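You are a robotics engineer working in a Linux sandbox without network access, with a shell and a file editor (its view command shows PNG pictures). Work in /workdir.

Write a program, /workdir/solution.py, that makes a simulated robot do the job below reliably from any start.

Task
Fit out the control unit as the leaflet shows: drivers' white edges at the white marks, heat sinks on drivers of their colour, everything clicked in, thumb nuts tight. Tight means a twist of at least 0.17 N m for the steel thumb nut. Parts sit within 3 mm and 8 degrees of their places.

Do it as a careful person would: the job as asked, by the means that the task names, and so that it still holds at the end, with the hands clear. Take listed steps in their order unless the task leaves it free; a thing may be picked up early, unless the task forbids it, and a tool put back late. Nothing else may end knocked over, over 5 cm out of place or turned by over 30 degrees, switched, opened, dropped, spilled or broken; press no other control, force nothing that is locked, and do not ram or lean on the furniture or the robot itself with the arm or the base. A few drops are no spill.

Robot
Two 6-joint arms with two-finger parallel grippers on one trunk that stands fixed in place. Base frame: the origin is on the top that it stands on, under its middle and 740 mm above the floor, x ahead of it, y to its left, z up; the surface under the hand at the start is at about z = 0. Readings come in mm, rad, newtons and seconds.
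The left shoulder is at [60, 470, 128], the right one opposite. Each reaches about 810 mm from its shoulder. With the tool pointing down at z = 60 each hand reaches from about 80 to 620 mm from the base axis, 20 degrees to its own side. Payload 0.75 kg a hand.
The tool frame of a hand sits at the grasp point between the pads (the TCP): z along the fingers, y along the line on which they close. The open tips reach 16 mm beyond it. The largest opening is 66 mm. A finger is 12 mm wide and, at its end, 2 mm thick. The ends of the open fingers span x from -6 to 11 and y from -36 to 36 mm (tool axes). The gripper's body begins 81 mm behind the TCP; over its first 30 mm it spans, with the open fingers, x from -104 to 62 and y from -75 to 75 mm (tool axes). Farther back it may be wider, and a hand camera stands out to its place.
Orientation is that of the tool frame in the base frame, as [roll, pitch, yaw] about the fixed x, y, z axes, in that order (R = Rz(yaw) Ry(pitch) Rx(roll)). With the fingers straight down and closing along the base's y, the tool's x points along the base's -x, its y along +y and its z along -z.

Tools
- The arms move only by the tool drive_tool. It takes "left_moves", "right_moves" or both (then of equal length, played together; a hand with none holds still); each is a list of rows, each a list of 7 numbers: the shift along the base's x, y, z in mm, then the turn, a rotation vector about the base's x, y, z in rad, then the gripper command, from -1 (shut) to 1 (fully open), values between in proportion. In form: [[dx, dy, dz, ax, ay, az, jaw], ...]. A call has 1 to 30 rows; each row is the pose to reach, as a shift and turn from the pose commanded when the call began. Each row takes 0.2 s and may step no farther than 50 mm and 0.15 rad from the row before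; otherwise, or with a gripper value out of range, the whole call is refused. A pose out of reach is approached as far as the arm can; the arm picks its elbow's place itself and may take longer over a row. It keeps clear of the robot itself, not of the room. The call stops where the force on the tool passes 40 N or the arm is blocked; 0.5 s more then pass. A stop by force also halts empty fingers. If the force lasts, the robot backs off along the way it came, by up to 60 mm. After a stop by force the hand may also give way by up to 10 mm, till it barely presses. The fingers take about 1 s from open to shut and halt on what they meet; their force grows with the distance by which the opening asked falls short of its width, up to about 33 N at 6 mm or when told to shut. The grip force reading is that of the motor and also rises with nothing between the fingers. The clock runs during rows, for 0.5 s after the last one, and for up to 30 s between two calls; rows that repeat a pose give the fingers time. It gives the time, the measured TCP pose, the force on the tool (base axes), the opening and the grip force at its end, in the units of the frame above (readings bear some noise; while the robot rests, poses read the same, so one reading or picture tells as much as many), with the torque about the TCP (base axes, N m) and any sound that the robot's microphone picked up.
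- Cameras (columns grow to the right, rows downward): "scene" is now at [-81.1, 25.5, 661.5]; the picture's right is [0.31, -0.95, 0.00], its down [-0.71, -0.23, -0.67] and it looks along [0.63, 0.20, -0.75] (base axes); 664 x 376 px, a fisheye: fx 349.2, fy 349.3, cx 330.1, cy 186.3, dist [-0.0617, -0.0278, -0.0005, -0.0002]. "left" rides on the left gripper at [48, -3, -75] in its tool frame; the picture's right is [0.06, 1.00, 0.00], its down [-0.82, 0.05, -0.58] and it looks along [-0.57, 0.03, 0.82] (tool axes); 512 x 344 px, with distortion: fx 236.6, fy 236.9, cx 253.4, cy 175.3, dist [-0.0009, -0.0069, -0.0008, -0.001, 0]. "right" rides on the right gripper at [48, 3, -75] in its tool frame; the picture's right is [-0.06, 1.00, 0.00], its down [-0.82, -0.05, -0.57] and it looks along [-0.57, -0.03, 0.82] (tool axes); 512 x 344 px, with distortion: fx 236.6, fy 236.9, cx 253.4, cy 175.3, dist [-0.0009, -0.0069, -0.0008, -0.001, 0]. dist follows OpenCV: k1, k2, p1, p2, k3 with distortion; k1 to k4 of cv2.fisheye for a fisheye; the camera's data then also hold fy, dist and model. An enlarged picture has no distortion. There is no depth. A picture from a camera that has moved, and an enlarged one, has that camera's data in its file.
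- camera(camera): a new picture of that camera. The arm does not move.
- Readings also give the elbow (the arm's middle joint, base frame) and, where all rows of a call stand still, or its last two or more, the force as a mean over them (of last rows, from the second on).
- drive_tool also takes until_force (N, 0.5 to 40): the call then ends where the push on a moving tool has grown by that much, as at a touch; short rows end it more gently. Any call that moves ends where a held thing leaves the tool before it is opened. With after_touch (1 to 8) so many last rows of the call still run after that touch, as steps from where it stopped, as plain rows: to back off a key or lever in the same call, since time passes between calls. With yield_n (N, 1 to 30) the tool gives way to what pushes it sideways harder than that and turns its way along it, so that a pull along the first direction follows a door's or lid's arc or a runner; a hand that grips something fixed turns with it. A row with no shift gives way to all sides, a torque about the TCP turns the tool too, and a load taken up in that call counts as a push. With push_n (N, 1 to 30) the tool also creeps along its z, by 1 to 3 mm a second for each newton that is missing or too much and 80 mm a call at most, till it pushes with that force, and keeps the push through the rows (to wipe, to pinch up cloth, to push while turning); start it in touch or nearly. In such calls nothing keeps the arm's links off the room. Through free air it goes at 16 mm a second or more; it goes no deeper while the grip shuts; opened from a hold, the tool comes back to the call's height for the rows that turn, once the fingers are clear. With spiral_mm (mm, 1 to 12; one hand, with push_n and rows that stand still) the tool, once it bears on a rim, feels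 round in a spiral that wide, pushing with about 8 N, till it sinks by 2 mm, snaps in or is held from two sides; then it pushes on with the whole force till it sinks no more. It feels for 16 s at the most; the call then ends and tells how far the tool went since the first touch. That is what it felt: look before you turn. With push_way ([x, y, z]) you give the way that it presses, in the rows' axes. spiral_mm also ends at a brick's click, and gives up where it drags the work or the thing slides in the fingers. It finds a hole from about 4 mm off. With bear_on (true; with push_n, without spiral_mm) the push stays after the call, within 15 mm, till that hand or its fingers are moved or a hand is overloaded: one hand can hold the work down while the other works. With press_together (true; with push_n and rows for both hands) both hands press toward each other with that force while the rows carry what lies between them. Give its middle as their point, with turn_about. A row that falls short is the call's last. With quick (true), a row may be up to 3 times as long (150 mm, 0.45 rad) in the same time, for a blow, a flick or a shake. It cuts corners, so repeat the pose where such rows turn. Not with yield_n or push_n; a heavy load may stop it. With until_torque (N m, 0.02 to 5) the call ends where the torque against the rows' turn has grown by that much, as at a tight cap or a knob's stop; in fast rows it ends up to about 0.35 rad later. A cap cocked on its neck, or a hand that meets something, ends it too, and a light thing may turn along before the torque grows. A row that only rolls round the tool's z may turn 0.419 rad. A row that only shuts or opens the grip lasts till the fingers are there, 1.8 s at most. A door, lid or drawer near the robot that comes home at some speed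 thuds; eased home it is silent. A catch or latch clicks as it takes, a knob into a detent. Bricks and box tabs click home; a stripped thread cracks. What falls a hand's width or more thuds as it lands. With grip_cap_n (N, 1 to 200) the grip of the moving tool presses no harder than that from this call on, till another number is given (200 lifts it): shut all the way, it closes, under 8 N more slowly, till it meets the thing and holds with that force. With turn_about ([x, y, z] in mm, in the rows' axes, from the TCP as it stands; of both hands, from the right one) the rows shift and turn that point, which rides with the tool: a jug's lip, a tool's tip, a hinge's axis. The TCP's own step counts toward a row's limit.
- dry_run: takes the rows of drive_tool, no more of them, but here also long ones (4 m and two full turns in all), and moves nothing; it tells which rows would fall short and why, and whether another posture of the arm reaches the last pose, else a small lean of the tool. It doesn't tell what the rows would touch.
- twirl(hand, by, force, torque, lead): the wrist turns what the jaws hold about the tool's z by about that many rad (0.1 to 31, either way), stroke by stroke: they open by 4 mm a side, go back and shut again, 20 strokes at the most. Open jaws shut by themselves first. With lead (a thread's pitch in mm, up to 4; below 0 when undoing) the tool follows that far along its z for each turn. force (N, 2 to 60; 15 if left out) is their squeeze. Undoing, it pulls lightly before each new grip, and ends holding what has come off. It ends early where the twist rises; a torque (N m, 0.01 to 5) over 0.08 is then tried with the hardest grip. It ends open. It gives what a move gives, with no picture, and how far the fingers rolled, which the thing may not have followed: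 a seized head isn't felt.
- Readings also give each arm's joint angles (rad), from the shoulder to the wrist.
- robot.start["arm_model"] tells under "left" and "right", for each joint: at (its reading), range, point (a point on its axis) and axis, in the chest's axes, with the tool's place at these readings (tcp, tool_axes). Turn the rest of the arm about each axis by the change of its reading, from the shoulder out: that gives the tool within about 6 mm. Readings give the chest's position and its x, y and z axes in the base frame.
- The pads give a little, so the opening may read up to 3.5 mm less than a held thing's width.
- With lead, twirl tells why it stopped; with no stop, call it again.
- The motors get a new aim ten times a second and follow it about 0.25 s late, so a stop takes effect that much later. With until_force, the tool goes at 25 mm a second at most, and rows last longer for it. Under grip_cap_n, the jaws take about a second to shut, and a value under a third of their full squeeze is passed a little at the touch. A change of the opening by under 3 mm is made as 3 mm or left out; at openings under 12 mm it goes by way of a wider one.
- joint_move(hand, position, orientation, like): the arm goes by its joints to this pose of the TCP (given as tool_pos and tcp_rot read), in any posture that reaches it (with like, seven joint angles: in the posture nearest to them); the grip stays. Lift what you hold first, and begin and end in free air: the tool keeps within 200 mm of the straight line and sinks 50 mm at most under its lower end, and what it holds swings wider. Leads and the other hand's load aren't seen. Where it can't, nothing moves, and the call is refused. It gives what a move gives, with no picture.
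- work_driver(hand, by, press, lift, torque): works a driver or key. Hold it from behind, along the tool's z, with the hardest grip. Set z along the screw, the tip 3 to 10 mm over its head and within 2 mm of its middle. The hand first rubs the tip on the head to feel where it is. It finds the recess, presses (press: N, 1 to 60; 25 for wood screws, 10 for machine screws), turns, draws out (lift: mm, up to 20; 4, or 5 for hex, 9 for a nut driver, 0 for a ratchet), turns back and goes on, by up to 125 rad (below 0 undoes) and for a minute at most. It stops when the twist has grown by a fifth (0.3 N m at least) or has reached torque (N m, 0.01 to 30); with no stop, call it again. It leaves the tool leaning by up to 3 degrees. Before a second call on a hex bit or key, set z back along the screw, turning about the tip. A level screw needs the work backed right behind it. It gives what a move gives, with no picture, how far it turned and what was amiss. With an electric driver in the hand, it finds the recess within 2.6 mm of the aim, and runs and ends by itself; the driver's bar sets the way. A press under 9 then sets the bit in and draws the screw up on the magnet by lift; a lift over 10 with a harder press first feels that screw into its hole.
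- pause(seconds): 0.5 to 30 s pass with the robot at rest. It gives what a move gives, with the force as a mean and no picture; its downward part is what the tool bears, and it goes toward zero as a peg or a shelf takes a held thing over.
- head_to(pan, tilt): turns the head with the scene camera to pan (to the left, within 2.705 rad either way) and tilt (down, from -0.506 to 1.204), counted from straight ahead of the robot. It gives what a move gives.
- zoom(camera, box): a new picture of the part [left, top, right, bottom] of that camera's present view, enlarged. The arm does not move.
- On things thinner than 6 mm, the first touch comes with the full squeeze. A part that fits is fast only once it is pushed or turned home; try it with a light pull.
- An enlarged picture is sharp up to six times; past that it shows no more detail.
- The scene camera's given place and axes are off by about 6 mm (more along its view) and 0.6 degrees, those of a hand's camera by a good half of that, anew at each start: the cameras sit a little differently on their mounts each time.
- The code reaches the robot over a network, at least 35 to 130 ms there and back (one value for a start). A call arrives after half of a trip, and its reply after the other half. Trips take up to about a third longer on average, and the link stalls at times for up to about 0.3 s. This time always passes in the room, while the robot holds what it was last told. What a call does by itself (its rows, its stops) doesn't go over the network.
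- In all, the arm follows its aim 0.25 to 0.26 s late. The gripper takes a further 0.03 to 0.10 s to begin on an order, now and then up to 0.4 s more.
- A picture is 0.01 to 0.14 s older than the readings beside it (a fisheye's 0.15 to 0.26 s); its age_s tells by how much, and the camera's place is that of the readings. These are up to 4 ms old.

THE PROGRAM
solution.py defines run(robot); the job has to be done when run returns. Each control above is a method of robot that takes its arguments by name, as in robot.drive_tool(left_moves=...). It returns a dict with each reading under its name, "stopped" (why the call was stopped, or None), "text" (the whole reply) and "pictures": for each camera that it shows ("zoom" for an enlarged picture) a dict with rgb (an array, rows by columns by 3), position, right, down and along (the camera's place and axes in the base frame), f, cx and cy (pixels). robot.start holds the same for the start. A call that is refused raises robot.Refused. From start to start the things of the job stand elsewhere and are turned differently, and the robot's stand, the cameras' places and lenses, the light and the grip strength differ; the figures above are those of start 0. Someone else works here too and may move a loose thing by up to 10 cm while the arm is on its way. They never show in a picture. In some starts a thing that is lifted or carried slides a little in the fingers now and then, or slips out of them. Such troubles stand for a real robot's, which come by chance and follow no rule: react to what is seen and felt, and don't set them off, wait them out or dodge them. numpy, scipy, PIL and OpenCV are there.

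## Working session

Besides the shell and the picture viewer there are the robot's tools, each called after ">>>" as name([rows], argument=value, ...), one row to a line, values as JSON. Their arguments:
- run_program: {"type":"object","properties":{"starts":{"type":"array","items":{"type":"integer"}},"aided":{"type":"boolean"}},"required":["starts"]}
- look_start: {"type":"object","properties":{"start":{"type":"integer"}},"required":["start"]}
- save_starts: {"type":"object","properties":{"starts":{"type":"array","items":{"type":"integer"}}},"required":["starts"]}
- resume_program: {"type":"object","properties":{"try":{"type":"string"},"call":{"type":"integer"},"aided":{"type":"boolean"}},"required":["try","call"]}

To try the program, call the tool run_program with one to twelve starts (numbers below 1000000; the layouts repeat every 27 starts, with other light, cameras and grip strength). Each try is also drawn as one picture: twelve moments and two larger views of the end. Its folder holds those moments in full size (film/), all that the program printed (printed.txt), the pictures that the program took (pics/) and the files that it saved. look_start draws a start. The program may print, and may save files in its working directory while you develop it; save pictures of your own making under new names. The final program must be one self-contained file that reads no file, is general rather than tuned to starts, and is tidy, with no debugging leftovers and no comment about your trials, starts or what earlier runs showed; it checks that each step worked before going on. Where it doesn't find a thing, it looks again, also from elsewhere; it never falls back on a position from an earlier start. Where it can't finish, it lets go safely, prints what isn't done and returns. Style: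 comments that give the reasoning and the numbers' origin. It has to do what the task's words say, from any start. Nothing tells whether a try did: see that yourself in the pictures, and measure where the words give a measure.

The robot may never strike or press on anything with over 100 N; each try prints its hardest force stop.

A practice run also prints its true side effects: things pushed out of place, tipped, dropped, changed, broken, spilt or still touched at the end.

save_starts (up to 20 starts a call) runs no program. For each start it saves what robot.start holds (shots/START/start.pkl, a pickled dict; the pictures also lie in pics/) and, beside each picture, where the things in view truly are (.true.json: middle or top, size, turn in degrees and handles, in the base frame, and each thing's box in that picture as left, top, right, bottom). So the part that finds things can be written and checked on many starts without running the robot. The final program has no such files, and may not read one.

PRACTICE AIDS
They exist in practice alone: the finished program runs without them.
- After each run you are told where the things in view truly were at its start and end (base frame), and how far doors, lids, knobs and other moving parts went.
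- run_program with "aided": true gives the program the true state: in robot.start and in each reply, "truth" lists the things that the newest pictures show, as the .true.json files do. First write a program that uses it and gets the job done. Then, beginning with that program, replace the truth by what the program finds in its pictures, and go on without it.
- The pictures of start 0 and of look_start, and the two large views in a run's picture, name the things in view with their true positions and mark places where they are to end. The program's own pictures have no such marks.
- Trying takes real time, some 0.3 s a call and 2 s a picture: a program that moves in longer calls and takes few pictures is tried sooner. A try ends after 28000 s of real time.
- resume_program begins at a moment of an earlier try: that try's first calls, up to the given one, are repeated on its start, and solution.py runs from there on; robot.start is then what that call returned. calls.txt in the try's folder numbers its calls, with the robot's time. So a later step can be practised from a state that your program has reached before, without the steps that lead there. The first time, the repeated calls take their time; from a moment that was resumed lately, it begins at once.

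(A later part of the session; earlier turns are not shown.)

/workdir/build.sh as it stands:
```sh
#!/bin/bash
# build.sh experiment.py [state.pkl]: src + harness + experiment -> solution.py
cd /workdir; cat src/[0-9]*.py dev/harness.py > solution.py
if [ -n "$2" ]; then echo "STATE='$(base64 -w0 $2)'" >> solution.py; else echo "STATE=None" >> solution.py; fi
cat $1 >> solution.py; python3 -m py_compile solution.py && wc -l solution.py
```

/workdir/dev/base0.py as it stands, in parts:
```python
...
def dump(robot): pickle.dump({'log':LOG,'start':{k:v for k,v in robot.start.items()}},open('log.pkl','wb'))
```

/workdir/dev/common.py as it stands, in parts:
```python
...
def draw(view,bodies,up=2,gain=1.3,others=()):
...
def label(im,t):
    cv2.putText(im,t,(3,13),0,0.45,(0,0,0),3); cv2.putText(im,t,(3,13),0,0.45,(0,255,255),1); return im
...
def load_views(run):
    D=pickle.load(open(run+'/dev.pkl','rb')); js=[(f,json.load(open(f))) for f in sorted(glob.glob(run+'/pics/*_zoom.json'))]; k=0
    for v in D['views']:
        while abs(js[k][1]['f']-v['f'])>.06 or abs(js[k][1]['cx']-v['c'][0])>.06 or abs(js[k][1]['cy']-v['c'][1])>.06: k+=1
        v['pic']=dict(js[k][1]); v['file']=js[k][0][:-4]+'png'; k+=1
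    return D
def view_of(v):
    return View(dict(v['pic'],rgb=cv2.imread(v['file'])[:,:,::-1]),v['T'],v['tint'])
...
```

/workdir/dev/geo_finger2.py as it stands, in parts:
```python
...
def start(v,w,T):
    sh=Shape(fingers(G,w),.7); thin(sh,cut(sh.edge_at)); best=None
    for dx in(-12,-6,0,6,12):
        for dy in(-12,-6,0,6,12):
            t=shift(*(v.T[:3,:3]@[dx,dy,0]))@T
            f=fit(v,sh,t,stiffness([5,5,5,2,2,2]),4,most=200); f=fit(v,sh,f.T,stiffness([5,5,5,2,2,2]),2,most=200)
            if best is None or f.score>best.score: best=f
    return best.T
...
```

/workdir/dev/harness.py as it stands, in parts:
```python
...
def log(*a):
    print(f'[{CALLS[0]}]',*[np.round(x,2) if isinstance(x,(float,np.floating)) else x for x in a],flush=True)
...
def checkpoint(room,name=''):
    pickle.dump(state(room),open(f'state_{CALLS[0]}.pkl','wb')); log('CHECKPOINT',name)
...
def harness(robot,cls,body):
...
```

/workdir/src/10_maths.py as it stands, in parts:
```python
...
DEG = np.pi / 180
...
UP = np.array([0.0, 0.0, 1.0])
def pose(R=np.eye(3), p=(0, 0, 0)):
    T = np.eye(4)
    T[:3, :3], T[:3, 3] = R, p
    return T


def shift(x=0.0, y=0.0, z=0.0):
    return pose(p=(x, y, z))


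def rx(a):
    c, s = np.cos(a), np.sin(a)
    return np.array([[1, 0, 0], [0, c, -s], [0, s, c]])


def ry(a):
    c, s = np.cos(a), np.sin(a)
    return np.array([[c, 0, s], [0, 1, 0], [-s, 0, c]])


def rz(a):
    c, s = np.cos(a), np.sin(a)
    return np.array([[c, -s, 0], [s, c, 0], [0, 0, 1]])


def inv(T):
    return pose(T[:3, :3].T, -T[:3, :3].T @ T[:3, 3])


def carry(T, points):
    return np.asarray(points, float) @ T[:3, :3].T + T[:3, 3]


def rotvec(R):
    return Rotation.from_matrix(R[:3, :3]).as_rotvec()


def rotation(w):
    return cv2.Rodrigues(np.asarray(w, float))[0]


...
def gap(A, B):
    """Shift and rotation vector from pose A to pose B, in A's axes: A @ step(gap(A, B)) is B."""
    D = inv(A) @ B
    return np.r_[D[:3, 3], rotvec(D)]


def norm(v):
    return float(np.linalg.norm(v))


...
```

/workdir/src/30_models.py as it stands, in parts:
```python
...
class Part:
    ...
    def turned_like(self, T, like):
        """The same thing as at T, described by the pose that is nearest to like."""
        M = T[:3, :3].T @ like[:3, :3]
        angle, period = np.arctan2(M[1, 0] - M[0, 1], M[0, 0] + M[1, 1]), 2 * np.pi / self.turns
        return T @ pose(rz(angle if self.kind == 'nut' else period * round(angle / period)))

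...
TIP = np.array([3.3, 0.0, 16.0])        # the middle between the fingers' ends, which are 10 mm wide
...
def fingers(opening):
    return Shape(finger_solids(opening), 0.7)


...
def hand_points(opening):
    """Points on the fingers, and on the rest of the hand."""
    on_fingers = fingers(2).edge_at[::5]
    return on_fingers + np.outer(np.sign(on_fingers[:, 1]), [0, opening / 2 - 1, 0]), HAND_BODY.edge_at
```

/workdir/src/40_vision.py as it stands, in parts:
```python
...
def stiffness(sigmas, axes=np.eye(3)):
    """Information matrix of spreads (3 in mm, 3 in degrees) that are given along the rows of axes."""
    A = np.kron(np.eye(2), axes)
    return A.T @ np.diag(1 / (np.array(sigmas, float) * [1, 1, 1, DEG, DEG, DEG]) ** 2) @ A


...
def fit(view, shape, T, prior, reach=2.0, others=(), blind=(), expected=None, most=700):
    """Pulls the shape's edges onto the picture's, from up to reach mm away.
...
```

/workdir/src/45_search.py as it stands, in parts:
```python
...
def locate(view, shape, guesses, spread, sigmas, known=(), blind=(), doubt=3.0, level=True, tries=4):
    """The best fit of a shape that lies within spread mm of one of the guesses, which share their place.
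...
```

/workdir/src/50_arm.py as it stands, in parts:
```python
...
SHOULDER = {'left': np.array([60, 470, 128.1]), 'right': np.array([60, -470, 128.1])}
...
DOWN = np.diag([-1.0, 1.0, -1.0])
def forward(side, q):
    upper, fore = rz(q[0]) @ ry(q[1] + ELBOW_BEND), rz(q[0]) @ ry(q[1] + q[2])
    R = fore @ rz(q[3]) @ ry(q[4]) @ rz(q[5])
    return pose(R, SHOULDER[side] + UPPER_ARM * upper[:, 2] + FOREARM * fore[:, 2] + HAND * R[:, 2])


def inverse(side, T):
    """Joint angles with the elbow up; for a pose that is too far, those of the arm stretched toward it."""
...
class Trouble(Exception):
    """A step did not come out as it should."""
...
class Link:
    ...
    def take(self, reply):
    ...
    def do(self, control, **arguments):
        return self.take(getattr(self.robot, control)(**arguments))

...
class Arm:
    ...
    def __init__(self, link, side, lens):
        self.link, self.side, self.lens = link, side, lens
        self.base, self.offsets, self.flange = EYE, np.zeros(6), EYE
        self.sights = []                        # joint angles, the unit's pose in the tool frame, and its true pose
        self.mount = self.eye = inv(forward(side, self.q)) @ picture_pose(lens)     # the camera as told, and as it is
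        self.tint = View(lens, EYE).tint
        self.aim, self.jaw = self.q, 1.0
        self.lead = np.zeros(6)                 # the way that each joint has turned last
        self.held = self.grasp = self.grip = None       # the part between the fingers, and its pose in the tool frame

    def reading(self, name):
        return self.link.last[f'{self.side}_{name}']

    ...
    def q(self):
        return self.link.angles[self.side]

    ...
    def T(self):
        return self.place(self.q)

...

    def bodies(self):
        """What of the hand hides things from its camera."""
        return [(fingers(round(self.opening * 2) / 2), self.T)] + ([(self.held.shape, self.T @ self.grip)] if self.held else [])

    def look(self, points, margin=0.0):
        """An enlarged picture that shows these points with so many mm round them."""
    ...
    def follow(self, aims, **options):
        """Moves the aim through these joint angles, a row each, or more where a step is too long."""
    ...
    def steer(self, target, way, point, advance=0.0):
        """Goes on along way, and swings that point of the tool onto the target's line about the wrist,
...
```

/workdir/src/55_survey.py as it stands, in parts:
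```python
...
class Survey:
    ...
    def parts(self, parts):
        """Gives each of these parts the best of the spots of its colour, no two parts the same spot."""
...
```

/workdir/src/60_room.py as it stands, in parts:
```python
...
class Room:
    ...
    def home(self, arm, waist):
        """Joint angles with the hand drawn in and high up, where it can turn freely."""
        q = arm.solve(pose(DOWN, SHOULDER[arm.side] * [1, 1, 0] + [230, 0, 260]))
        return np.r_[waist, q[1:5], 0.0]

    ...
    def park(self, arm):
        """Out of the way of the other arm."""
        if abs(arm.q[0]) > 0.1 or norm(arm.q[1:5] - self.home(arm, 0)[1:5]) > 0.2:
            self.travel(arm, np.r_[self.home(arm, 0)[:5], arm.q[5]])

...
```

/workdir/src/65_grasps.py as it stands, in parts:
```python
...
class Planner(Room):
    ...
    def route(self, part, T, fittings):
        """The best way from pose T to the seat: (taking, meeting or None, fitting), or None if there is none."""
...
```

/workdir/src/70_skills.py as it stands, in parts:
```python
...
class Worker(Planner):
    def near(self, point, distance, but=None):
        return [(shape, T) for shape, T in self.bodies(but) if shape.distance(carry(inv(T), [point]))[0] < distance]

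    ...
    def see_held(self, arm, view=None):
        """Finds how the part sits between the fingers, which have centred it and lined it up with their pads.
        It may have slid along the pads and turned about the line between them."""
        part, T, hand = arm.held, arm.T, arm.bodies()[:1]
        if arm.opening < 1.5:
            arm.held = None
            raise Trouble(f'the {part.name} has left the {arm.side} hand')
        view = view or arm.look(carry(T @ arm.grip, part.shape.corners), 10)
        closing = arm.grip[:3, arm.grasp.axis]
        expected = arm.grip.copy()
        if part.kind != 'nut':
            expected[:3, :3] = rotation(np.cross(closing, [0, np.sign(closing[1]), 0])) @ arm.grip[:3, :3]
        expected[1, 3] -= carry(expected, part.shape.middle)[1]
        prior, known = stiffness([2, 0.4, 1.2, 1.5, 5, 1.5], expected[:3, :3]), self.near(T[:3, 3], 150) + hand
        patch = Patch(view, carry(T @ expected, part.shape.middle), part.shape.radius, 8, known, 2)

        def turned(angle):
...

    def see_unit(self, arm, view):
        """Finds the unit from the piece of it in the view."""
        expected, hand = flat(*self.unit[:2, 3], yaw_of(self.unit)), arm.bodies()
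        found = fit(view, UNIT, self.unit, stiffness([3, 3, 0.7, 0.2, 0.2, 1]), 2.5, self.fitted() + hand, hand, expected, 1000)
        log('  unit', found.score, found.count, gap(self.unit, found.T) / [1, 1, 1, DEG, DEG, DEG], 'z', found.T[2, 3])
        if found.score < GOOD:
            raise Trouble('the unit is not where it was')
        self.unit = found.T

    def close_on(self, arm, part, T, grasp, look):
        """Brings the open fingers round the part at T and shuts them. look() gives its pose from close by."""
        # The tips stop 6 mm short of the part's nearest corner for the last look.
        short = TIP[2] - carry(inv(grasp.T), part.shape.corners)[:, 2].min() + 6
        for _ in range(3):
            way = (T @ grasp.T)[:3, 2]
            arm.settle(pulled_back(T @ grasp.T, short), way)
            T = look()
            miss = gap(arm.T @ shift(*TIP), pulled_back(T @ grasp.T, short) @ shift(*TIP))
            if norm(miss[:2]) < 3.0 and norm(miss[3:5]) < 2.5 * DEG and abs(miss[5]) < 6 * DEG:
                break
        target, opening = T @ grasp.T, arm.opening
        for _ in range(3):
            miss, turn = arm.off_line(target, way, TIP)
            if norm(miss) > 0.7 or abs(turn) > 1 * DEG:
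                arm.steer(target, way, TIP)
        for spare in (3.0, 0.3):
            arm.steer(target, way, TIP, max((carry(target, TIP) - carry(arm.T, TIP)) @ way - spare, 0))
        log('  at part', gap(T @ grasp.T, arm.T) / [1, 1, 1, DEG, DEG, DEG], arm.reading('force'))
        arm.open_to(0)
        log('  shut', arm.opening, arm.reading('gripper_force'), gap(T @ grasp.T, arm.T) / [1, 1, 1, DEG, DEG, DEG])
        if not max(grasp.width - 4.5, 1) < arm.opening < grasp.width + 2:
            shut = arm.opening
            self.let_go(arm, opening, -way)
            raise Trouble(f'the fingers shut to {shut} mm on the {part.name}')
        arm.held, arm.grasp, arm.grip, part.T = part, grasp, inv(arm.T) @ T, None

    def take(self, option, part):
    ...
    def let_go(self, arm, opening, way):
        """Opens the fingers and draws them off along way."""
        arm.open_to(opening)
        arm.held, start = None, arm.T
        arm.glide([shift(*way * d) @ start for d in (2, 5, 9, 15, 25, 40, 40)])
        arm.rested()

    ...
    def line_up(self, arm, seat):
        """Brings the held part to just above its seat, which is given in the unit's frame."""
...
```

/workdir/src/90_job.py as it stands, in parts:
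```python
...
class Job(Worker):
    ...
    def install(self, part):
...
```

```bash
cd /workdir && python3 - <<'E'
import re
p='src/70_skills.py'; s=open(p).read()
a=s.index("        closing = arm.grip[:3, arm.grasp.axis]"); b=s.index("    def see_unit")
s=s[:a]+'''        expected, known = T @ arm.taken, self.near(T[:3, 3], 150) + hand
        prior = stiffness([1.5, 0.7, 0.8, 1.5, 3, 1.5], arm.taken[:3, :3])

        def turned(angle):
            return T @ shift(*TIP) @ pose(ry(angle * DEG)) @ shift(*-TIP) @ arm.taken

        # Seen from one side, a pose that is turned and nearer fits almost as well as the true one. So each look
        # starts afresh from the grip as it was taken, and another grip has to fit clearly better.
        best = fit(view, part.shape, expected, prior, 1.2, known, hand)
        log('  held', part.name, best.score, best.count, gap(inv(arm.taken), inv(best.T) @ T) / [1, 1, 1, DEG, DEG, DEG], 'opening', arm.opening)
        if best.score < 0.6:
            fits = [fit(view, part.shape, turned(a), prior / 4, 2.5, known, hand, expected) for a in (0, -7, 7)]
            fits.append(locate(view, part.shape, [turned(a) for a in range(-40, 41, 8)], 8, [3, 3, 3, 6, 6, 6], known, hand, level=False))
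            again = max((fit(view, part.shape, found.T, prior, 1.0, known, hand) for found in fits), key=lambda f: f.score)
            log('  held again', again.score, again.count, gap(inv(arm.taken), inv(again.T) @ T) / [1, 1, 1, DEG, DEG, DEG])
            if again.score > max(best.score + 0.15, 0.5) and again.count > 0.6 * best.count:
                best = again
                arm.hold(part, arm.grasp, part.turned_like(inv(T) @ best.T, arm.taken))
        if best.score < 0.2:
            raise Trouble(f'the {part.name} lies in the {arm.side} hand in an unknown way')
        arm.grip = part.turned_like(inv(T) @ best.T, arm.taken)

'''+s[b:]
s=s.replace('''        """Finds how the part sits between the fingers, which have centred it and lined it up with their pads.
        It may have slid along the pads and turned about the line between them."""''','''        """Finds how the part sits between the fingers. It may have slid along the pads and turned about the line between them."""''')
s=s.replace("        arm.held, arm.grasp, arm.grip, part.T = part, grasp, inv(arm.T) @ T, None\n","        arm.hold(part, grasp, inv(arm.T) @ T)\n")
open(p,'w').write(s)
p='src/50_arm.py'; s=open(p).read()
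s=s.replace("        self.held = self.grasp = self.grip = None       # the part between the fingers, and its pose in the tool frame\n",
"        self.held = self.grasp = None           # the part between the fingers\n        self.taken = self.grip = None           # its pose in the tool frame: when it was taken, and when last seen\n")
s=s.replace('''    def bodies(self):
        """What of''','''    def hold(self, part, grasp, grip):
        """Notes a part between the fingers, which centre it and line it up with their pads."""
        closing, grip = grip[:3, grasp.axis], grip.copy()
        if part.kind != 'nut':
            grip[:3, :3] = rotation(np.cross(closing, [0, np.sign(closing[1]), 0])) @ grip[:3, :3]
        grip[1, 3] -= carry(grip, part.shape.middle)[1]
        self.held, self.grasp, self.taken, self.grip, part.T = part, grasp, grip, grip, None

    def bodies(self):
        """What of''')
open(p,'w').write(s)
E
cat > dev/x_brg.py <<'E'
def body(room):
    room.install(room.parts[12]); room.link.do('pause',seconds=.5); checkpoint(room,'block')
    part=room.parts[14]
    fittings = [option for arm in room.arms for option in room.fittings(arm, part)]
    taking, meeting, fitting = room.route(part, part.T, fittings)
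    log('ROUTE', part.name, taking.arm.side, taking.grasp.axis, taking.grasp.cost, taking.cost, fitting.cost)
    seat = inv(room.unit) @ fitting.T
    room.take(taking, part)
    room.line_up(fitting.arm, seat)
    room.seat=seat; room.link.do('pause',seconds=.5); checkpoint(room,'bridge above')
    arm=fitting.arm; target=room.unit @ seat @ inv(arm.grip); origin=arm.grip[:3,3]
    def height():
        log('  height', gap(room.unit @ seat, arm.T @ arm.grip) / [1, 1, 1, DEG, DEG, DEG], arm.reading('force'),arm.reading('ft_torque'))
        return gap(room.unit @ seat, arm.T @ arm.grip)[2]
    for level in (18.3,15,11,7,3,0):
        arm.steer(target,-UP,origin,float(np.clip(height()-level,0,4)))
    height()
    view = arm.look(carry(room.unit @ seat, [(0, 0, 0), (0, 0, part.lift + 15)]), part.shape.radius + 16)
    room.see_unit(arm, view); room.see_held(arm, view); height()
    room.let_go(arm,60,UP)
def run(robot): harness(robot,Job,body)
E
./build.sh dev/x_brg.py runs/020_start1/state_272.pkl
```

```text
1838 solution.py
```

>>> resume_program(try="020_start1", call=272)

```text
start 1: the program ran to its end; ended at 648 s after 147 calls; force stops 0; side effects: none; picture: runs/021_start1/film.png
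truly, at the start (base frame, mm): control unit middle [314.0, 46.0, 47.0], turned -174.0 degrees; fan bridge middle [384.0, 280.0, 7.0], turned -92.0 degrees; red motor driver middle [166.0, 261.0, 7.0], turned -22.0 degrees; green motor driver middle [180.0, 460.0, 7.0], turned 167.0 degrees; blue motor driver middle [147.0, 182.0, 7.0], turned -118.0 degrees; purple motor driver middle [97.0, 348.0, 7.0], turned 133.0 degrees; red heat sink middle [297.0, 353.0, 7.0], turned 80.0 degrees; green heat sink middle [240.0, 157.0, 7.0], turned -134.0 degrees; blue heat sink middle [221.0, 452.0, 7.0], turned 165.0 degrees; purple heat sink middle [308.0, 150.0, 7.0], turned -20.0 degrees; red blade fuse middle [366.0, -286.0, 3.0], turned 149.0 degrees; blue blade fuse middle [340.0, -93.0, 3.0], turned -143.0 degrees; yellow blade fuse middle [186.0, -63.0, 3.0], turned -167.0 degrees; relay middle [217.0, -302.0, 15.0], turned -95.0 degrees; green terminal block middle [127.0, -354.0, 6.0], turned -167.0 degrees; orange terminal block middle [152.0, -196.0, 6.0], turned 56.0 degrees
truly, at the end (base frame, mm): control unit middle [314.0, 47.0, 47.0], turned -174.0 degrees; fan bridge middle [384.0, 280.0, 7.0], turned -92.0 degrees; green motor driver middle [334.0, 27.0, 52.0], turned -175.0 degrees; blue motor driver middle [147.0, 182.0, 7.0], turned -118.0 degrees; purple motor driver middle [97.0, 348.0, 7.0], turned 133.0 degrees; red heat sink middle [370.0, 30.0, 65.0], turned -174.0 degrees; blue heat sink middle [221.0, 452.0, 7.0], turned 165.0 degrees; purple heat sink middle [308.0, 150.0, 7.0], turned -20.0 degrees; blue blade fuse middle [340.0, -93.0, 3.0], turned -143.0 degrees; yellow blade fuse middle [186.0, -63.0, 3.0], turned -167.0 degrees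; relay middle [217.0, -302.0, 15.0], turned -95.0 degrees; green terminal block middle [121.0, -358.0, 6.0], turned -150.0 degrees; orange terminal block middle [152.0, -196.0, 6.0], turned 56.0 degrees; steel thumb nut middle [391.0, -172.0, 7.0], turned 92.0 degrees; steel thumb nut middle [438.0, -214.0, 7.0], turned -66.0 degrees; square fan middle [348.0, -383.0, 8.0], turned 45.0 degrees
BLE the fingers shut to 0.0 mm on the green block
[373]   travel right 1 14 30
[387] DETOUR green block right [152.06   2.96]
[388]   travel right 1 14 21.18
[391]   see green block 24 0.68 0.35 [ 121.27 -359.22    6.39] moved [ 0.14 -1.6  -1.25] tilt 3.09
[391]   see green block 300 0.68 0.34 [ 121.26 -359.22    6.39] moved [ 0.14 -1.6  -1.25] tilt 3.08
[393]       rested [-7.09  6.93 -7.99 -7.07  7.27  0.7 ]
[393]     settle [-2.38  1.12 -0.31] [ 0.37 -0.17  0.07]
[394]       rested [ 0.63 -9.29  7.79  2.14 -4.28 -2.08]
[394]     settle [ 1.38  0.42 -0.25] [-0.28  0.23 -0.  ]
[395]   see green block 1 0.7 0.31 [ 121.21 -359.03    6.15] moved [-0.06  0.19 -0.24] tilt 0.52
[396]       rested [-2.54  3.36 -2.87  0.87  1.19 -4.12]
[396]     settle [-0.7  -0.29  0.04] [-0.1  -0.12 -0.03]
[397]   see green block 1 0.71 0.33 [ 121.01 -359.1     6.35] moved [-0.2  -0.07  0.2 ] tilt 2.25
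[398]       rested [ 3.96  1.88 -1.21  0.18 -0.13 -0.22]
[398]     settle [ 0.21 -0.55  0.17] [ 0.   -0.03 -0.23]
[399]   see green block 1 0.65 0.32 [ 121.01 -359.1     6.1 ] moved [ 0.    0.   -0.25] tilt 2.45
[399]   see green block 24 0.64 0.32 [ 121.   -359.12    6.07] moved [-0.   -0.02 -0.27] tilt 2.59
[399]   see green block 300 0.65 0.32 [ 121.01 -359.1     6.11] moved [ 0.01  0.   -0.24] tilt 2.45
[401] TEXT ["right hand out of reach, approached as far as the arm can: row 4 (row 4: the arm would meet the robot's body; short by 6.0 mm and 0.0 rad)"]
[402] TEXT ["right hand out of reach, approached as far as the arm can: row 1 (row 1: the arm would meet the robot's body; short by 3.0 mm and 0.0 rad)"]
[402]   at part [ -0.81  -0.1  -13.05  -1.22   0.01  -0.01] [2.2, -0.3, 3.2]
[403]   shut 20.7 33.1 [ -0.73  -0.4  -12.31  -1.15   0.34   0.08]
[404] STOPPED drive_tool stopped in row 4 (right hand): the held thing left the tool; the commanded pose is now the measured one
[404] TROUBLE stopped in row 4 (right hand): the held thing left the tool; the commanded pose is now the measured one
[405]   travel right 1 16 19.19
Traceback (most recent call last):
  File "solution.py", line 1814, in harness
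    body(room)
    ~~~~^^^^^^
  File "solution.py", line 1819, in body
    room.install(room.parts[12]); room.link.do('pause',seconds=.5); checkpoint(room,'block')
    ~~~~~~~~~~~~^^^^^^^^^^^^^^^^
  File "solution.py", line 1756, in install
    raise Trouble(f'the {part.name} is not fitted')
<run_path>.Trouble: the green block is not fitted

[419] END real 183.6 cpu 48.03 sim 648.4
```

```bash
cd /workdir && grep -E "ROUTE|DETOUR|TROUBLE|TEXT|at part|shut" runs/021_start1/printed.txt | cut -c1-220; python3 - <<'E'
import pickle
st=pickle.load(open('/workdir/shots/1/start.pkl','rb'))
print(st.keys()); print(st['arm_model']['right'])
E
```

```text
[272] DETOUR green block right [151.98   3.01]
[282] TEXT ["right hand out of reach, approached as far as the arm can: row 2 (row 2: the arm would meet the robot's body; short by 4.0 mm and 0.0 rad)"]
[283] TEXT ["right hand out of reach, approached as far as the arm can: row 2 (row 2: the arm would meet the robot's body; short by 6.0 mm and 0.0 rad)"]
[283]   at part [ -0.65  -0.35 -13.91   0.26   0.8    0.17] [0.9, -0.1, 3.9]
[284]   shut 0.0 23.2 [ -0.4   -0.38 -12.65   0.37   1.18   0.1 ]
[286] TROUBLE the fingers shut to 0.0 mm on the green block
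[301] DETOUR green block right [151.94   3.03]
[310] TEXT ["right hand out of reach, approached as far as the arm can: row 4 (row 4: the arm would meet the robot's body; short by 5.0 mm and 0.0 rad)"]
[311] TEXT ["right hand out of reach, approached as far as the arm can: row 1 (row 1: the arm would meet the robot's body; short by 3.0 mm and 0.0 rad)"]
[311]   at part [ -0.72   0.54 -12.8    0.72   0.38   0.13] [1.0, 0.2, 3.3]
[312]   shut 0.0 26.0 [ -0.73   0.51 -11.84   0.6    0.3   -0.24]
[314] TROUBLE the fingers shut to 0.0 mm on the green block
[329] DETOUR green block right [151.98   3.  ]
[338] TEXT ["right hand out of reach, approached as far as the arm can: row 3 (row 3: the arm would meet the robot's body; short by 4.0 mm and 0.0 rad)"]
[339] TEXT ["right hand out of reach, approached as far as the arm can: row 2 (row 2: the arm would meet the robot's body; short by 3.0 mm and 0.0 rad)"]
[339]   at part [ -0.39   0.36 -12.71   0.67   1.28  -0.08] [1.9, 1.8, 1.8]
[340]   shut 0.0 25.6 [ -0.23   0.3  -12.54   0.67   1.28   0.04]
[342] TROUBLE the fingers shut to 0.0 mm on the green block
[357] DETOUR green block right [151.98   3.01]
[368] TEXT ["right hand out of reach, approached as far as the arm can: row 5 (row 5: the arm would meet the robot's body; short by 5.0 mm and 0.0 rad)"]
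[369] TEXT ["right hand out of reach, approached as far as the arm can: row 2 (row 2: the arm would meet the robot's body; short by 4.0 mm and 0.017 rad)"]
[369]   at part [ -2.41   0.81 -12.45  -0.81   0.43  -0.08] [1.2, -0.1, 4.1]
[370]   shut 0.0 25.8 [ -2.32   0.64 -12.28  -0.76   0.53   0.05]
[372] TROUBLE the fingers shut to 0.0 mm on the green block
[387] DETOUR green block right [152.06   2.96]
[401] TEXT ["right hand out of reach, approached as far as the arm can: row 4 (row 4: the arm would meet the robot's body; short by 6.0 mm and 0.0 rad)"]
[402] TEXT ["right hand out of reach, approached as far as the arm can: row 1 (row 1: the arm would meet the robot's body; short by 3.0 mm and 0.0 rad)"]
[402]   at part [ -0.81  -0.1  -13.05  -1.22   0.01  -0.01] [2.2, -0.3, 3.2]
[403]   shut 20.7 33.1 [ -0.73  -0.4  -12.31  -1.15   0.34   0.08]
[404] TROUBLE stopped in row 4 (right hand): the held thing left the tool; the commanded pose is now the measured one
dict_keys(['stopped', 'text', 't', 'left_tool_pos', 'left_tcp_rot', 'left_force', 'left_ft_torque', 'left_gripper_width', 'left_gripper_force', 'left_joint angles', 'left_elbow', 'right_tool_pos', 'right_tcp_rot', 'right_force', 'right_ft_torque', 'right_gripper_width', 'right_gripper_force', 'right_joint angles', 'right_elbow', 'chest position', 'chest axes', 'head pan, tilt', 'pictures', 'arm_model'])
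{'at': [1.10479, 0.66654, 0.0, 0.5606, -0.0007, 1.92964, 1.10113], 'range': [[-3.05433, 3.05433], [-1.81514, 1.22173], [0.0, 0.0], [0.03491, 3.10669], [-3.05433, 3.05433], [-1.8326, 2.19911], [-3.05433, 3.05433]], 'point': [[60.0, -470.0, -48.0], [60.0, -470.0, 0.0], [60.0, -470.0, 0.0], [164.4, -262.5, 199.0], [249.0, -94.3, 266.4], [291.3, -10.2, 300.1], [290.7, -11.6, 195.4]], 'axis': [[0.0, 0.0, 1.0], [-0.8933, 0.4494, 0.0], [0.0, 0.0, 0.0], [-0.8933, 0.4494, 0.0], [0.4231, 0.8411, 0.337], [-0.8932, 0.4496, -0.0006], [-0.0062, -0.0137, -0.9999]], 'slides': [False, False, False, False, False, False, False], 'tcp': [290.1, -12.9, 100.4], 'tool_axes': [[-1.0, -0.0024, 0.0055], [-0.0025, 0.9999, -0.0137], [-0.0054, -0.0137, -0.9999]]}
```

View /workdir/runs/021_start1/film.png

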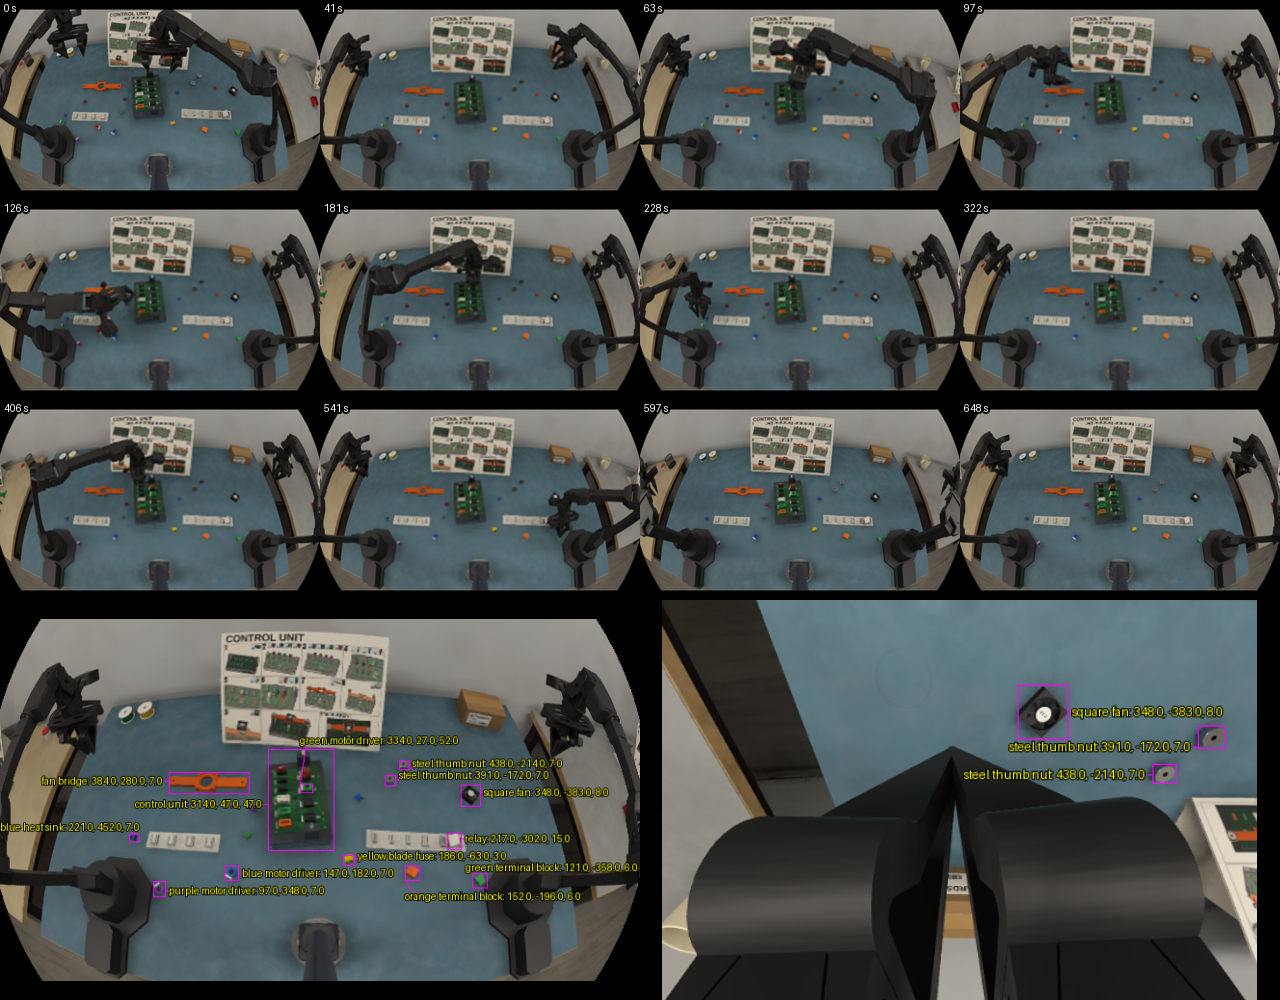

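```bash
cd /workdir && python3 - <<'E'
exec(open('dev/common.py').read())
D=load_views('runs/021_start1')
for m in D['moves']:
    if m[0] in (281,282,283,311,402):
        T=forward(m[1],m[3]); print(m[0],m[3],T[:3,3]-SHOULDER['right']*[1,1,0],'z',T[:3,2],'x',T[:3,0])
ims=[label(draw(view_of(v),[],up=1),str(v['call'])) for v in D['views'] if v['call'] in (276,277,278,279,280,281)]
print(len(ims)); 
E
cat > dev/x_self.py <<'E'
def body(room):
    arm=room.arms[1]; out=[]; rnd=np.random.default_rng(1)
    room.park(arm); arm.follow([arm.aim]*3)
    first=True
    for k in range(260):
        az=rnd.uniform(-1.2,2.2); r=rnd.uniform(105,190); yaw=rnd.uniform(-np.pi,np.pi); lean=rnd.uniform(-.6,.3); side=rnd.uniform(-.4,.4)*(k%2)
        R=rz(az)@ry(-lean)@rx(side)@DOWN@rz(yaw); p=SHOULDER['right']*[1,1,0]+rz(az)@[r,0,0]
        T=pose(R,p-R@TIP)
        qs=[inverse('right',shift(*(rz(az)@[a,0,z]))@T) for a,z in ((90,150),(0,100),(0,1))]
        if min(map(slack,qs))<0 or np.ptp([q[5] for q in qs])>1: continue
        way=[arm.aim+(qs[0]-arm.aim)*t for t in np.linspace(0,1,7)[1:]]+qs[1:]
        A=forward('right',arm.aim)
        rows=[[*map(float,B[:3,3]-A[:3,3]),*map(float,rotvec(B[:3,:3]@A[:3,:3].T)),0.] for B in (forward('right',q) for q in way)]
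        try: rep=room.link.robot._r.dry_run(right_moves=rows)
        except Exception as e: print('refused',e); continue
        out.append((T,qs[-1],{k:v for k,v in rep.items() if k!='pictures'}))
    pickle.dump(out,open('self.pkl','wb'))
    for o in out[:5]: print(o[2])
def run(robot): harness(robot,Job,body)
E
./build.sh dev/x_self.py runs/020_start1/state_80.pkl
```

```text
282 [ 0.708 -0.136  2.54   0.147  1.174  0.357] [ 87.  110.   31.5] z [-0.403 -0.167 -0.9  ] x [-0.873 -0.223  0.433]
283 [ 0.707 -0.135  2.541  0.147  1.169  0.356] [ 87.4 110.   30.8] z [-0.401 -0.166 -0.901] x [-0.875 -0.223  0.431]
311 [ 0.719 -0.135  2.542  0.141  1.162  0.368] [ 87.2 110.7  30. ] z [-0.392 -0.172 -0.904] x [-0.878 -0.225  0.423]
402 [0.628 0.009 2.471 0.182 1.268 0.302] [ 89.3 107.5  28.5] z [-0.553 -0.188 -0.812] x [-0.8   -0.156  0.58 ]
2
1836 solution.py
```

>>> resume_program(try="020_start1", call=80)

```text
start 1: the program ran to its end; ended at 160 s after 223 calls; force stops 0; side effects: none; picture: runs/022_start1/film.png
truly, at the start (base frame, mm): control unit middle [314.0, 46.0, 47.0], turned -174.0 degrees; fan bridge middle [384.0, 280.0, 7.0], turned -92.0 degrees; red motor driver middle [166.0, 261.0, 7.0], turned -22.0 degrees; green motor driver middle [180.0, 460.0, 7.0], turned 167.0 degrees; blue motor driver middle [147.0, 182.0, 7.0], turned -118.0 degrees; purple motor driver middle [97.0, 348.0, 7.0], turned 133.0 degrees; red heat sink middle [297.0, 353.0, 7.0], turned 80.0 degrees; green heat sink middle [240.0, 157.0, 7.0], turned -134.0 degrees; blue heat sink middle [221.0, 452.0, 7.0], turned 165.0 degrees; purple heat sink middle [308.0, 150.0, 7.0], turned -20.0 degrees; red blade fuse middle [366.0, -286.0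, 3.0], turned 149.0 degrees; blue blade fuse middle [340.0, -93.0, 3.0], turned -143.0 degrees; yellow blade fuse middle [186.0, -63.0, 3.0], turned -167.0 degrees; relay middle [217.0, -302.0, 15.0], turned -95.0 degrees; green terminal block middle [127.0, -354.0, 6.0], turned -167.0 degrees; orange terminal block middle [152.0, -196.0, 6.0], turned 56.0 degrees
truly, at the end (base frame, mm): control unit middle [314.0, 46.0, 47.0], turned -174.0 degrees; fan bridge middle [384.0, 280.0, 7.0], turned -92.0 degrees; red motor driver middle [166.0, 261.0, 7.0], turned -22.0 degrees; green motor driver middle [180.0, 460.0, 7.0], turned 167.0 degrees; blue motor driver middle [147.0, 182.0, 7.0], turned -118.0 degrees; purple motor driver middle [97.0, 348.0, 7.0], turned 133.0 degrees; red heat sink middle [297.0, 353.0, 7.0], turned 80.0 degrees; blue heat sink middle [221.0, 452.0, 7.0], turned 165.0 degrees; purple heat sink middle [308.0, 150.0, 7.0], turned -20.0 degrees; blue blade fuse middle [340.0, -93.0, 3.0], turned -143.0 degrees; yellow blade fuse middle [186.0, -63.0, 3.0], turned -167.0 degrees; relay middle [217.0, -302.0, 15.0], turned -95.0 degrees; green terminal block middle [127.0, -354.0, 6.0], turned -167.0 degrees; orange terminal block middle [152.0, -196.0, 6.0], turned 56.0 degrees; steel thumb nut middle [391.0, -172.0, 7.0], turned 92.0 degrees; steel thumb nut middle [438.0, -214.0, 7.0], turned -66.0 degrees
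{'stopped': None, 'text': 'right hand would fall short: row 4, 5, 6, 7, 8 (row 4: joint 6 at its end (1 is at the shoulder); short by 15.0 mm and 2.496 rad; no clear posture reaches the last pose from here; it does with the tool turned by [-0.105, 0.244, 0.0] rad about the base axes)', 'right hand would fall short': 'row 4, 5, 6, 7, 8 (row 4: joint 6 at its end (1 is at the shoulder); short by 15.0 mm and 2.496 rad; no clear posture reaches the last pose from here; it does with the tool turned by [-0.105, 0.244, 0.0] rad about the base axes)'}
{'stopped': None, 'text': 'right hand would fall short: row 6, 7, 8 (row 6: joint 6 at its end (1 is at the shoulder); short by 11.0 mm and 2.723 rad; another posture of the arm reaches the last pose)', 'right hand would fall short': 'row 6, 7, 8 (row 6: joint 6 at its end (1 is at the shoulder); short by 11.0 mm and 2.723 rad; another posture of the arm reaches the last pose)'}
{'stopped': None, 'text': 'right hand would fall short: row 4, 5, 6, 7, 8 (row 4: joint 6 at its end (1 is at the shoulder); short by 36.0 mm and 3.211 rad; no clear posture reaches the last pose from here; it does with the tool turned by [-0.524, -0.035, -0.017] rad about the base axes)', 'right hand would fall short': 'row 4, 5, 6, 7, 8 (row 4: joint 6 at its end (1 is at the shoulder); short by 36.0 mm and 3.211 rad; no clear posture reaches the last pose from here; it does with the tool turned by [-0.524, -0.035, -0.017] rad about the base axes)'}
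{'stopped': None, 'text': 'right hand would fall short: row 6, 7, 8 (row 6: joint 6 at its end (1 is at the shoulder); short by 12.0 mm and 2.67 rad; no clear posture reaches the last pose from here)', 'right hand would fall short': 'row 6, 7, 8 (row 6: joint 6 at its end (1 is at the shoulder); short by 12.0 mm and 2.67 rad; no clear posture reaches the last pose from here)'}
{'stopped': None, 'text': 'right hand would fall short: row 4, 5, 6, 7, 8 (row 4: joint 6 at its end (1 is at the shoulder); short by 31.0 mm and 3.037 rad; another posture of the arm reaches the last pose)', 'right hand would fall short': 'row 4, 5, 6, 7, 8 (row 4: joint 6 at its end (1 is at the shoulder); short by 31.0 mm and 3.037 rad; another posture of the arm reaches the last pose)'}
[81] END real 32.72 cpu 1.53 sim 147.6
```

```bash
cd /workdir && python3 - <<'E'
p='dev/x_self.py'; s=open(p).read()
s=s.replace("room.park(arm); arm.follow([arm.aim]*3)","arm.follow([room.home(arm,0.5)]*3)").replace("range(260)","range(700)")
s=s.replace("        try: rep","        if max(norm(r[3:6]) for r in rows)>3.0: continue\n        try: rep").replace("for o in out[:5]: print(o[2])","print(len(out))")
open(p,'w').write(s)
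E
./build.sh dev/x_self.py runs/020_start1/state_80.pkl
```

```text
1837 solution.py
```

>>> resume_program(try="020_start1", call=80)

```text
start 1: the program ran to its end; ended at 184 s after 548 calls; force stops 0; side effects: none; picture: runs/023_start1/film.png
truly, at the start (base frame, mm): control unit middle [314.0, 46.0, 47.0], turned -174.0 degrees; fan bridge middle [384.0, 280.0, 7.0], turned -92.0 degrees; red motor driver middle [166.0, 261.0, 7.0], turned -22.0 degrees; green motor driver middle [180.0, 460.0, 7.0], turned 167.0 degrees; blue motor driver middle [147.0, 182.0, 7.0], turned -118.0 degrees; purple motor driver middle [97.0, 348.0, 7.0], turned 133.0 degrees; red heat sink middle [297.0, 353.0, 7.0], turned 80.0 degrees; green heat sink middle [240.0, 157.0, 7.0], turned -134.0 degrees; blue heat sink middle [221.0, 452.0, 7.0], turned 165.0 degrees; purple heat sink middle [308.0, 150.0, 7.0], turned -20.0 degrees; red blade fuse middle [366.0, -286.0, 3.0], turned 149.0 degrees; blue blade fuse middle [340.0, -93.0, 3.0], turned -143.0 degrees; yellow blade fuse middle [186.0, -63.0, 3.0], turned -167.0 degrees; relay middle [217.0, -302.0, 15.0], turned -95.0 degrees; green terminal block middle [127.0, -354.0, 6.0], turned -167.0 degrees; orange terminal block middle [152.0, -196.0, 6.0], turned 56.0 degrees
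truly, at the end (base frame, mm): control unit middle [314.0, 46.0, 47.0], turned -174.0 degrees; fan bridge middle [384.0, 280.0, 7.0], turned -92.0 degrees; red motor driver middle [166.0, 261.0, 7.0], turned -22.0 degrees; green motor driver middle [180.0, 460.0, 7.0], turned 167.0 degrees; blue motor driver middle [147.0, 182.0, 7.0], turned -118.0 degrees; purple motor driver middle [97.0, 348.0, 7.0], turned 133.0 degrees; red heat sink middle [297.0, 353.0, 7.0], turned 80.0 degrees; green heat sink middle [240.0, 157.0, 7.0], turned -134.0 degrees; blue heat sink middle [221.0, 452.0, 7.0], turned 165.0 degrees; purple heat sink middle [308.0, 150.0, 7.0], turned -20.0 degrees; red blade fuse middle [366.0, -286.0, 3.0], turned 149.0 degrees; yellow blade fuse middle [186.0, -63.0, 3.0], turned -167.0 degrees; relay middle [217.0, -302.0, 15.0], turned -95.0 degrees; green terminal block middle [127.0, -354.0, 6.0], turned -167.0 degrees; orange terminal block middle [152.0, -196.0, 6.0], turned 56.0 degrees; steel thumb nut middle [391.0, -172.0, 7.0], turned 92.0 degrees
546
[82] END real 57.43 cpu 2.04 sim 152.6
```

```bash
cd /workdir && cat > dev/an4.py <<'E'
exec(open('dev/common.py').read())
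import re
out=pickle.load(open('runs/023_start1/self.pkl','rb'))
print(collections.Counter(re.sub(r'[-\d.]+','#',o[2]['text'])[:110] for o in out).most_common(12))
E
python3 dev/an4.py
```

```text
[("right hand would fall short: row # (row #: the arm would meet the robot's body; short by # mm and # rad; no cl", 308), ('every row is in reach', 201), ("right hand would fall short: row # (row #: the arm would meet the robot's body; short by # mm and # rad; anoth", 16), ('right hand would fall short: row #, #, # (row #: joint # at its end (# is at the shoulder); short by # mm and ', 12), ('right hand would fall short: row #, #, #, # (row #: joint # at its end (# is at the shoulder); short by # mm a', 8), ("right hand would fall short: row #, # (row #: the arm would meet the robot's body; short by # mm and # rad; no", 1)]
```

```bash
cd /workdir && cat > dev/an4.py <<'E'
exec(open('dev/common.py').read())
import re
from PIL import Image
out=pickle.load(open('runs/023_start1/self.pkl','rb')); S=SHOULDER['right']*[1,1,0]
rows=[]
for T,q,rep in out:
    t=rep['text']
    if 'joint' in t: continue
    m=re.search(r'row (\d+): the arm.*short by ([\d.]+) mm',t)
    if m and m.group(1)!='8': continue
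    short=float(m.group(2)) if m else 0
    B=shift(z=1+short)@T; tip=carry(B,TIP)-S
    F,H=[carry(B,p)-S for p in hand_points(33)]
    az=np.arctan2(tip[1],tip[0]); loc=rz(-az)@B[:3,:3]
    rows.append((short,az,np.hypot(*tip[:2]),tip[2],np.arcsin(-loc[0,2]),np.arctan2(loc[1,0],loc[0,0]),np.hypot(*F[:,:2].T).min(),np.hypot(*H[:,:2].T).min(),*q))
A=np.array(rows); pickle.dump(A,open('/tmp/A.pkl','wb'))
im=np.full((900,1200,3),255,'u1')
def sc(ox,oy,x,y,xr,yr,name):
    for a,b,s in zip(x,y,A[:,0]):
        cv2.circle(im,(int(ox+(a-xr[0])/(xr[1]-xr[0])*560),int(oy+420-(b-yr[0])/(yr[1]-yr[0])*420)),3,(0,160,0) if s==0 else (0,0,255) if s>25 else (255,100,0),-1)
    cv2.putText(im,f'{name} x{xr} y{yr}',(ox,oy+12),0,.5,(0,0,0)); cv2.rectangle(im,(ox,oy),(ox+560,oy+420),(0,0,0))
sc(10,10,A[:,2]*np.cos(A[:,1]),A[:,2]*np.sin(A[:,1]),(-150,250),(-200,200),'xy')
sc(610,10,A[:,2],A[:,3],(100,200),(0,100),'r z')
sc(10,450,A[:,2],A[:,4],(100,200),(-.4,.7),'r lean')
sc(610,450,A[:,2],A[:,5],(100,200),(-3.2,3.2),'r yaw')
cv2.imwrite('m.png',im)
E
rm -f m.png; python3 dev/an4.py
```

```text
(no output)
```

View /workdir/m.png

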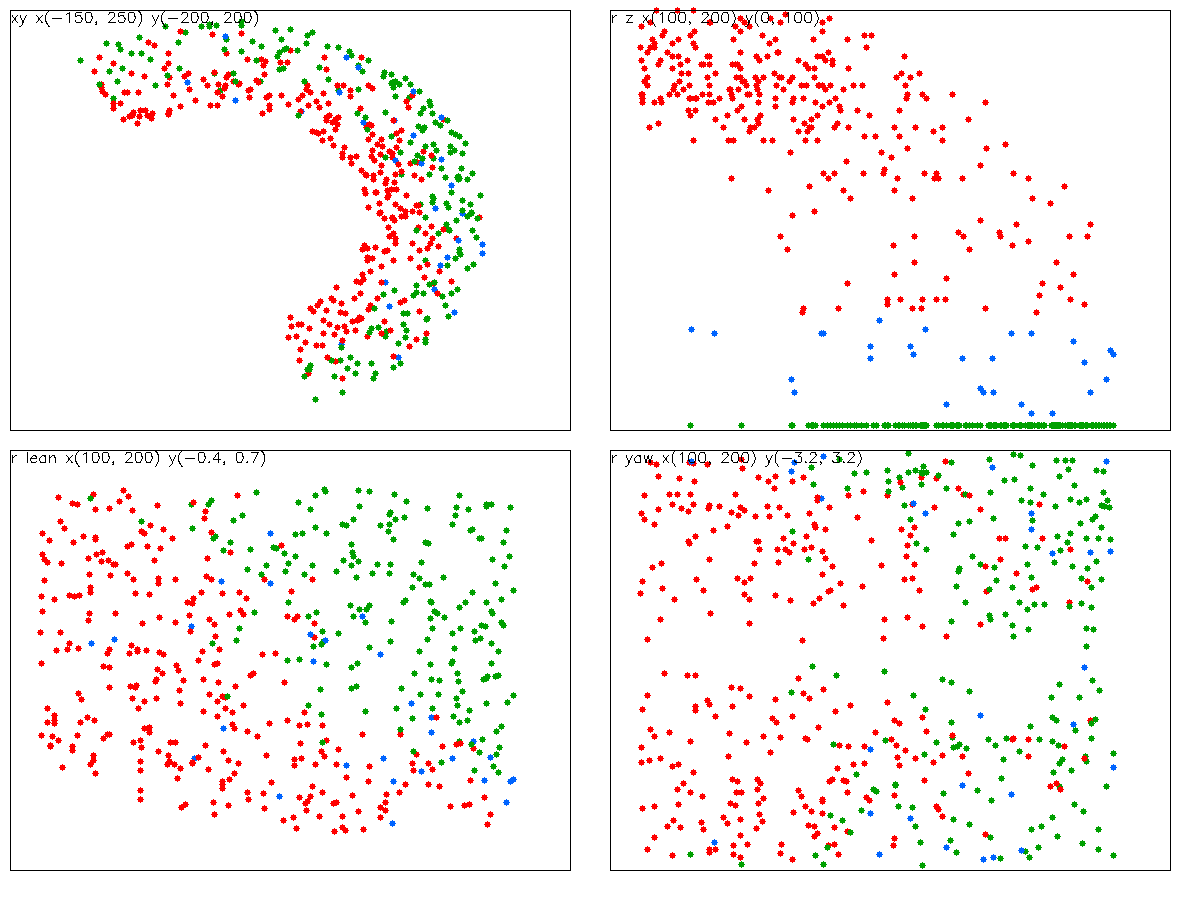

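```bash
cd /workdir && cat > dev/an5.py <<'E'
exec(open('dev/common.py').read())
import re
out=pickle.load(open('runs/023_start1/self.pkl','rb')); S=SHOULDER['right']*[1,1,0]
B=[];ok=[]
for T,q,rep in out:
    t=rep['text']
    if 'joint' in t: continue
    m=re.search(r'row (\d+): the arm.*short by ([\d.]+) mm',t)
    if m and m.group(1)!='8': continue
    short=float(m.group(2)) if m else 0
    (B if m else ok).append(shift(*-S)@shift(z=1+short)@T)
B=np.array(B); ok=np.array(ok)
# which tool point has the most constant distance from a vertical segment / point of the base?
rnd=np.random.default_rng(0)
def dist(Ts,p,h):
    P=Ts[:,:3,:3]@p+Ts[:,:3,3]; return np.sqrt(P[:,0]**2+P[:,1]**2+(P[:,2]-h)**2)
def model(x,Ts):
    x=x.reshape(-1,5); return np.min([dist(Ts,k[:3],k[3])-k[4] for k in x],0)
for n in (1,2,3,4):
    best=None
    for t in range(25):
        x0=np.array([[*rnd.normal(0,40,2),rnd.uniform(-150,10),rnd.uniform(0,100),0] for _ in range(n)])
        for k in x0: k[4]=np.percentile(dist(B,k[:3],k[3]),30)
        r=least_squares(lambda x:np.r_[model(x,B),np.minimum(model(x,ok),0)],x0.ravel(),loss='soft_l1',f_scale=2,max_nfev=60)
        if best is None or r.cost<best.cost: best=r
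    e=model(best.x,B); print(n,best.cost.round(),'rms',e.std().round(1),'max',np.abs(e).max().round(1),'ok viol',(model(best.x,ok)<-3).sum()); print(best.x.reshape(-1,5).round())
E
python3 dev/an5.py
```

```text
1 4658.0 rms 10.0 max 31.9 ok viol 23
[[ -4.   1. -37.  30. 171.]]
2 3514.0 rms 8.2 max 30.9 ok viol 20
[[  3.  28. -23.  26. 150.]
 [ -0. -25. -26.  23. 155.]]
3 2458.0 rms 6.4 max 30.5 ok viol 13
[[    1.   -32.   -44.    34.   152.]
 [ 1646.   101. 36406.  -144. 36177.]
 [   -0.    30.   -43.    33.   154.]]
4 3003.0 rms 7.4 max 30.1 ok viol 12
[[   0.   33.  -35.   32.  149.]
 [  -0.  -34.  -28.   22.  150.]
 [  96.   14. -131.  -32.  180.]
 [   6.    4.    9.   37.  129.]]
```

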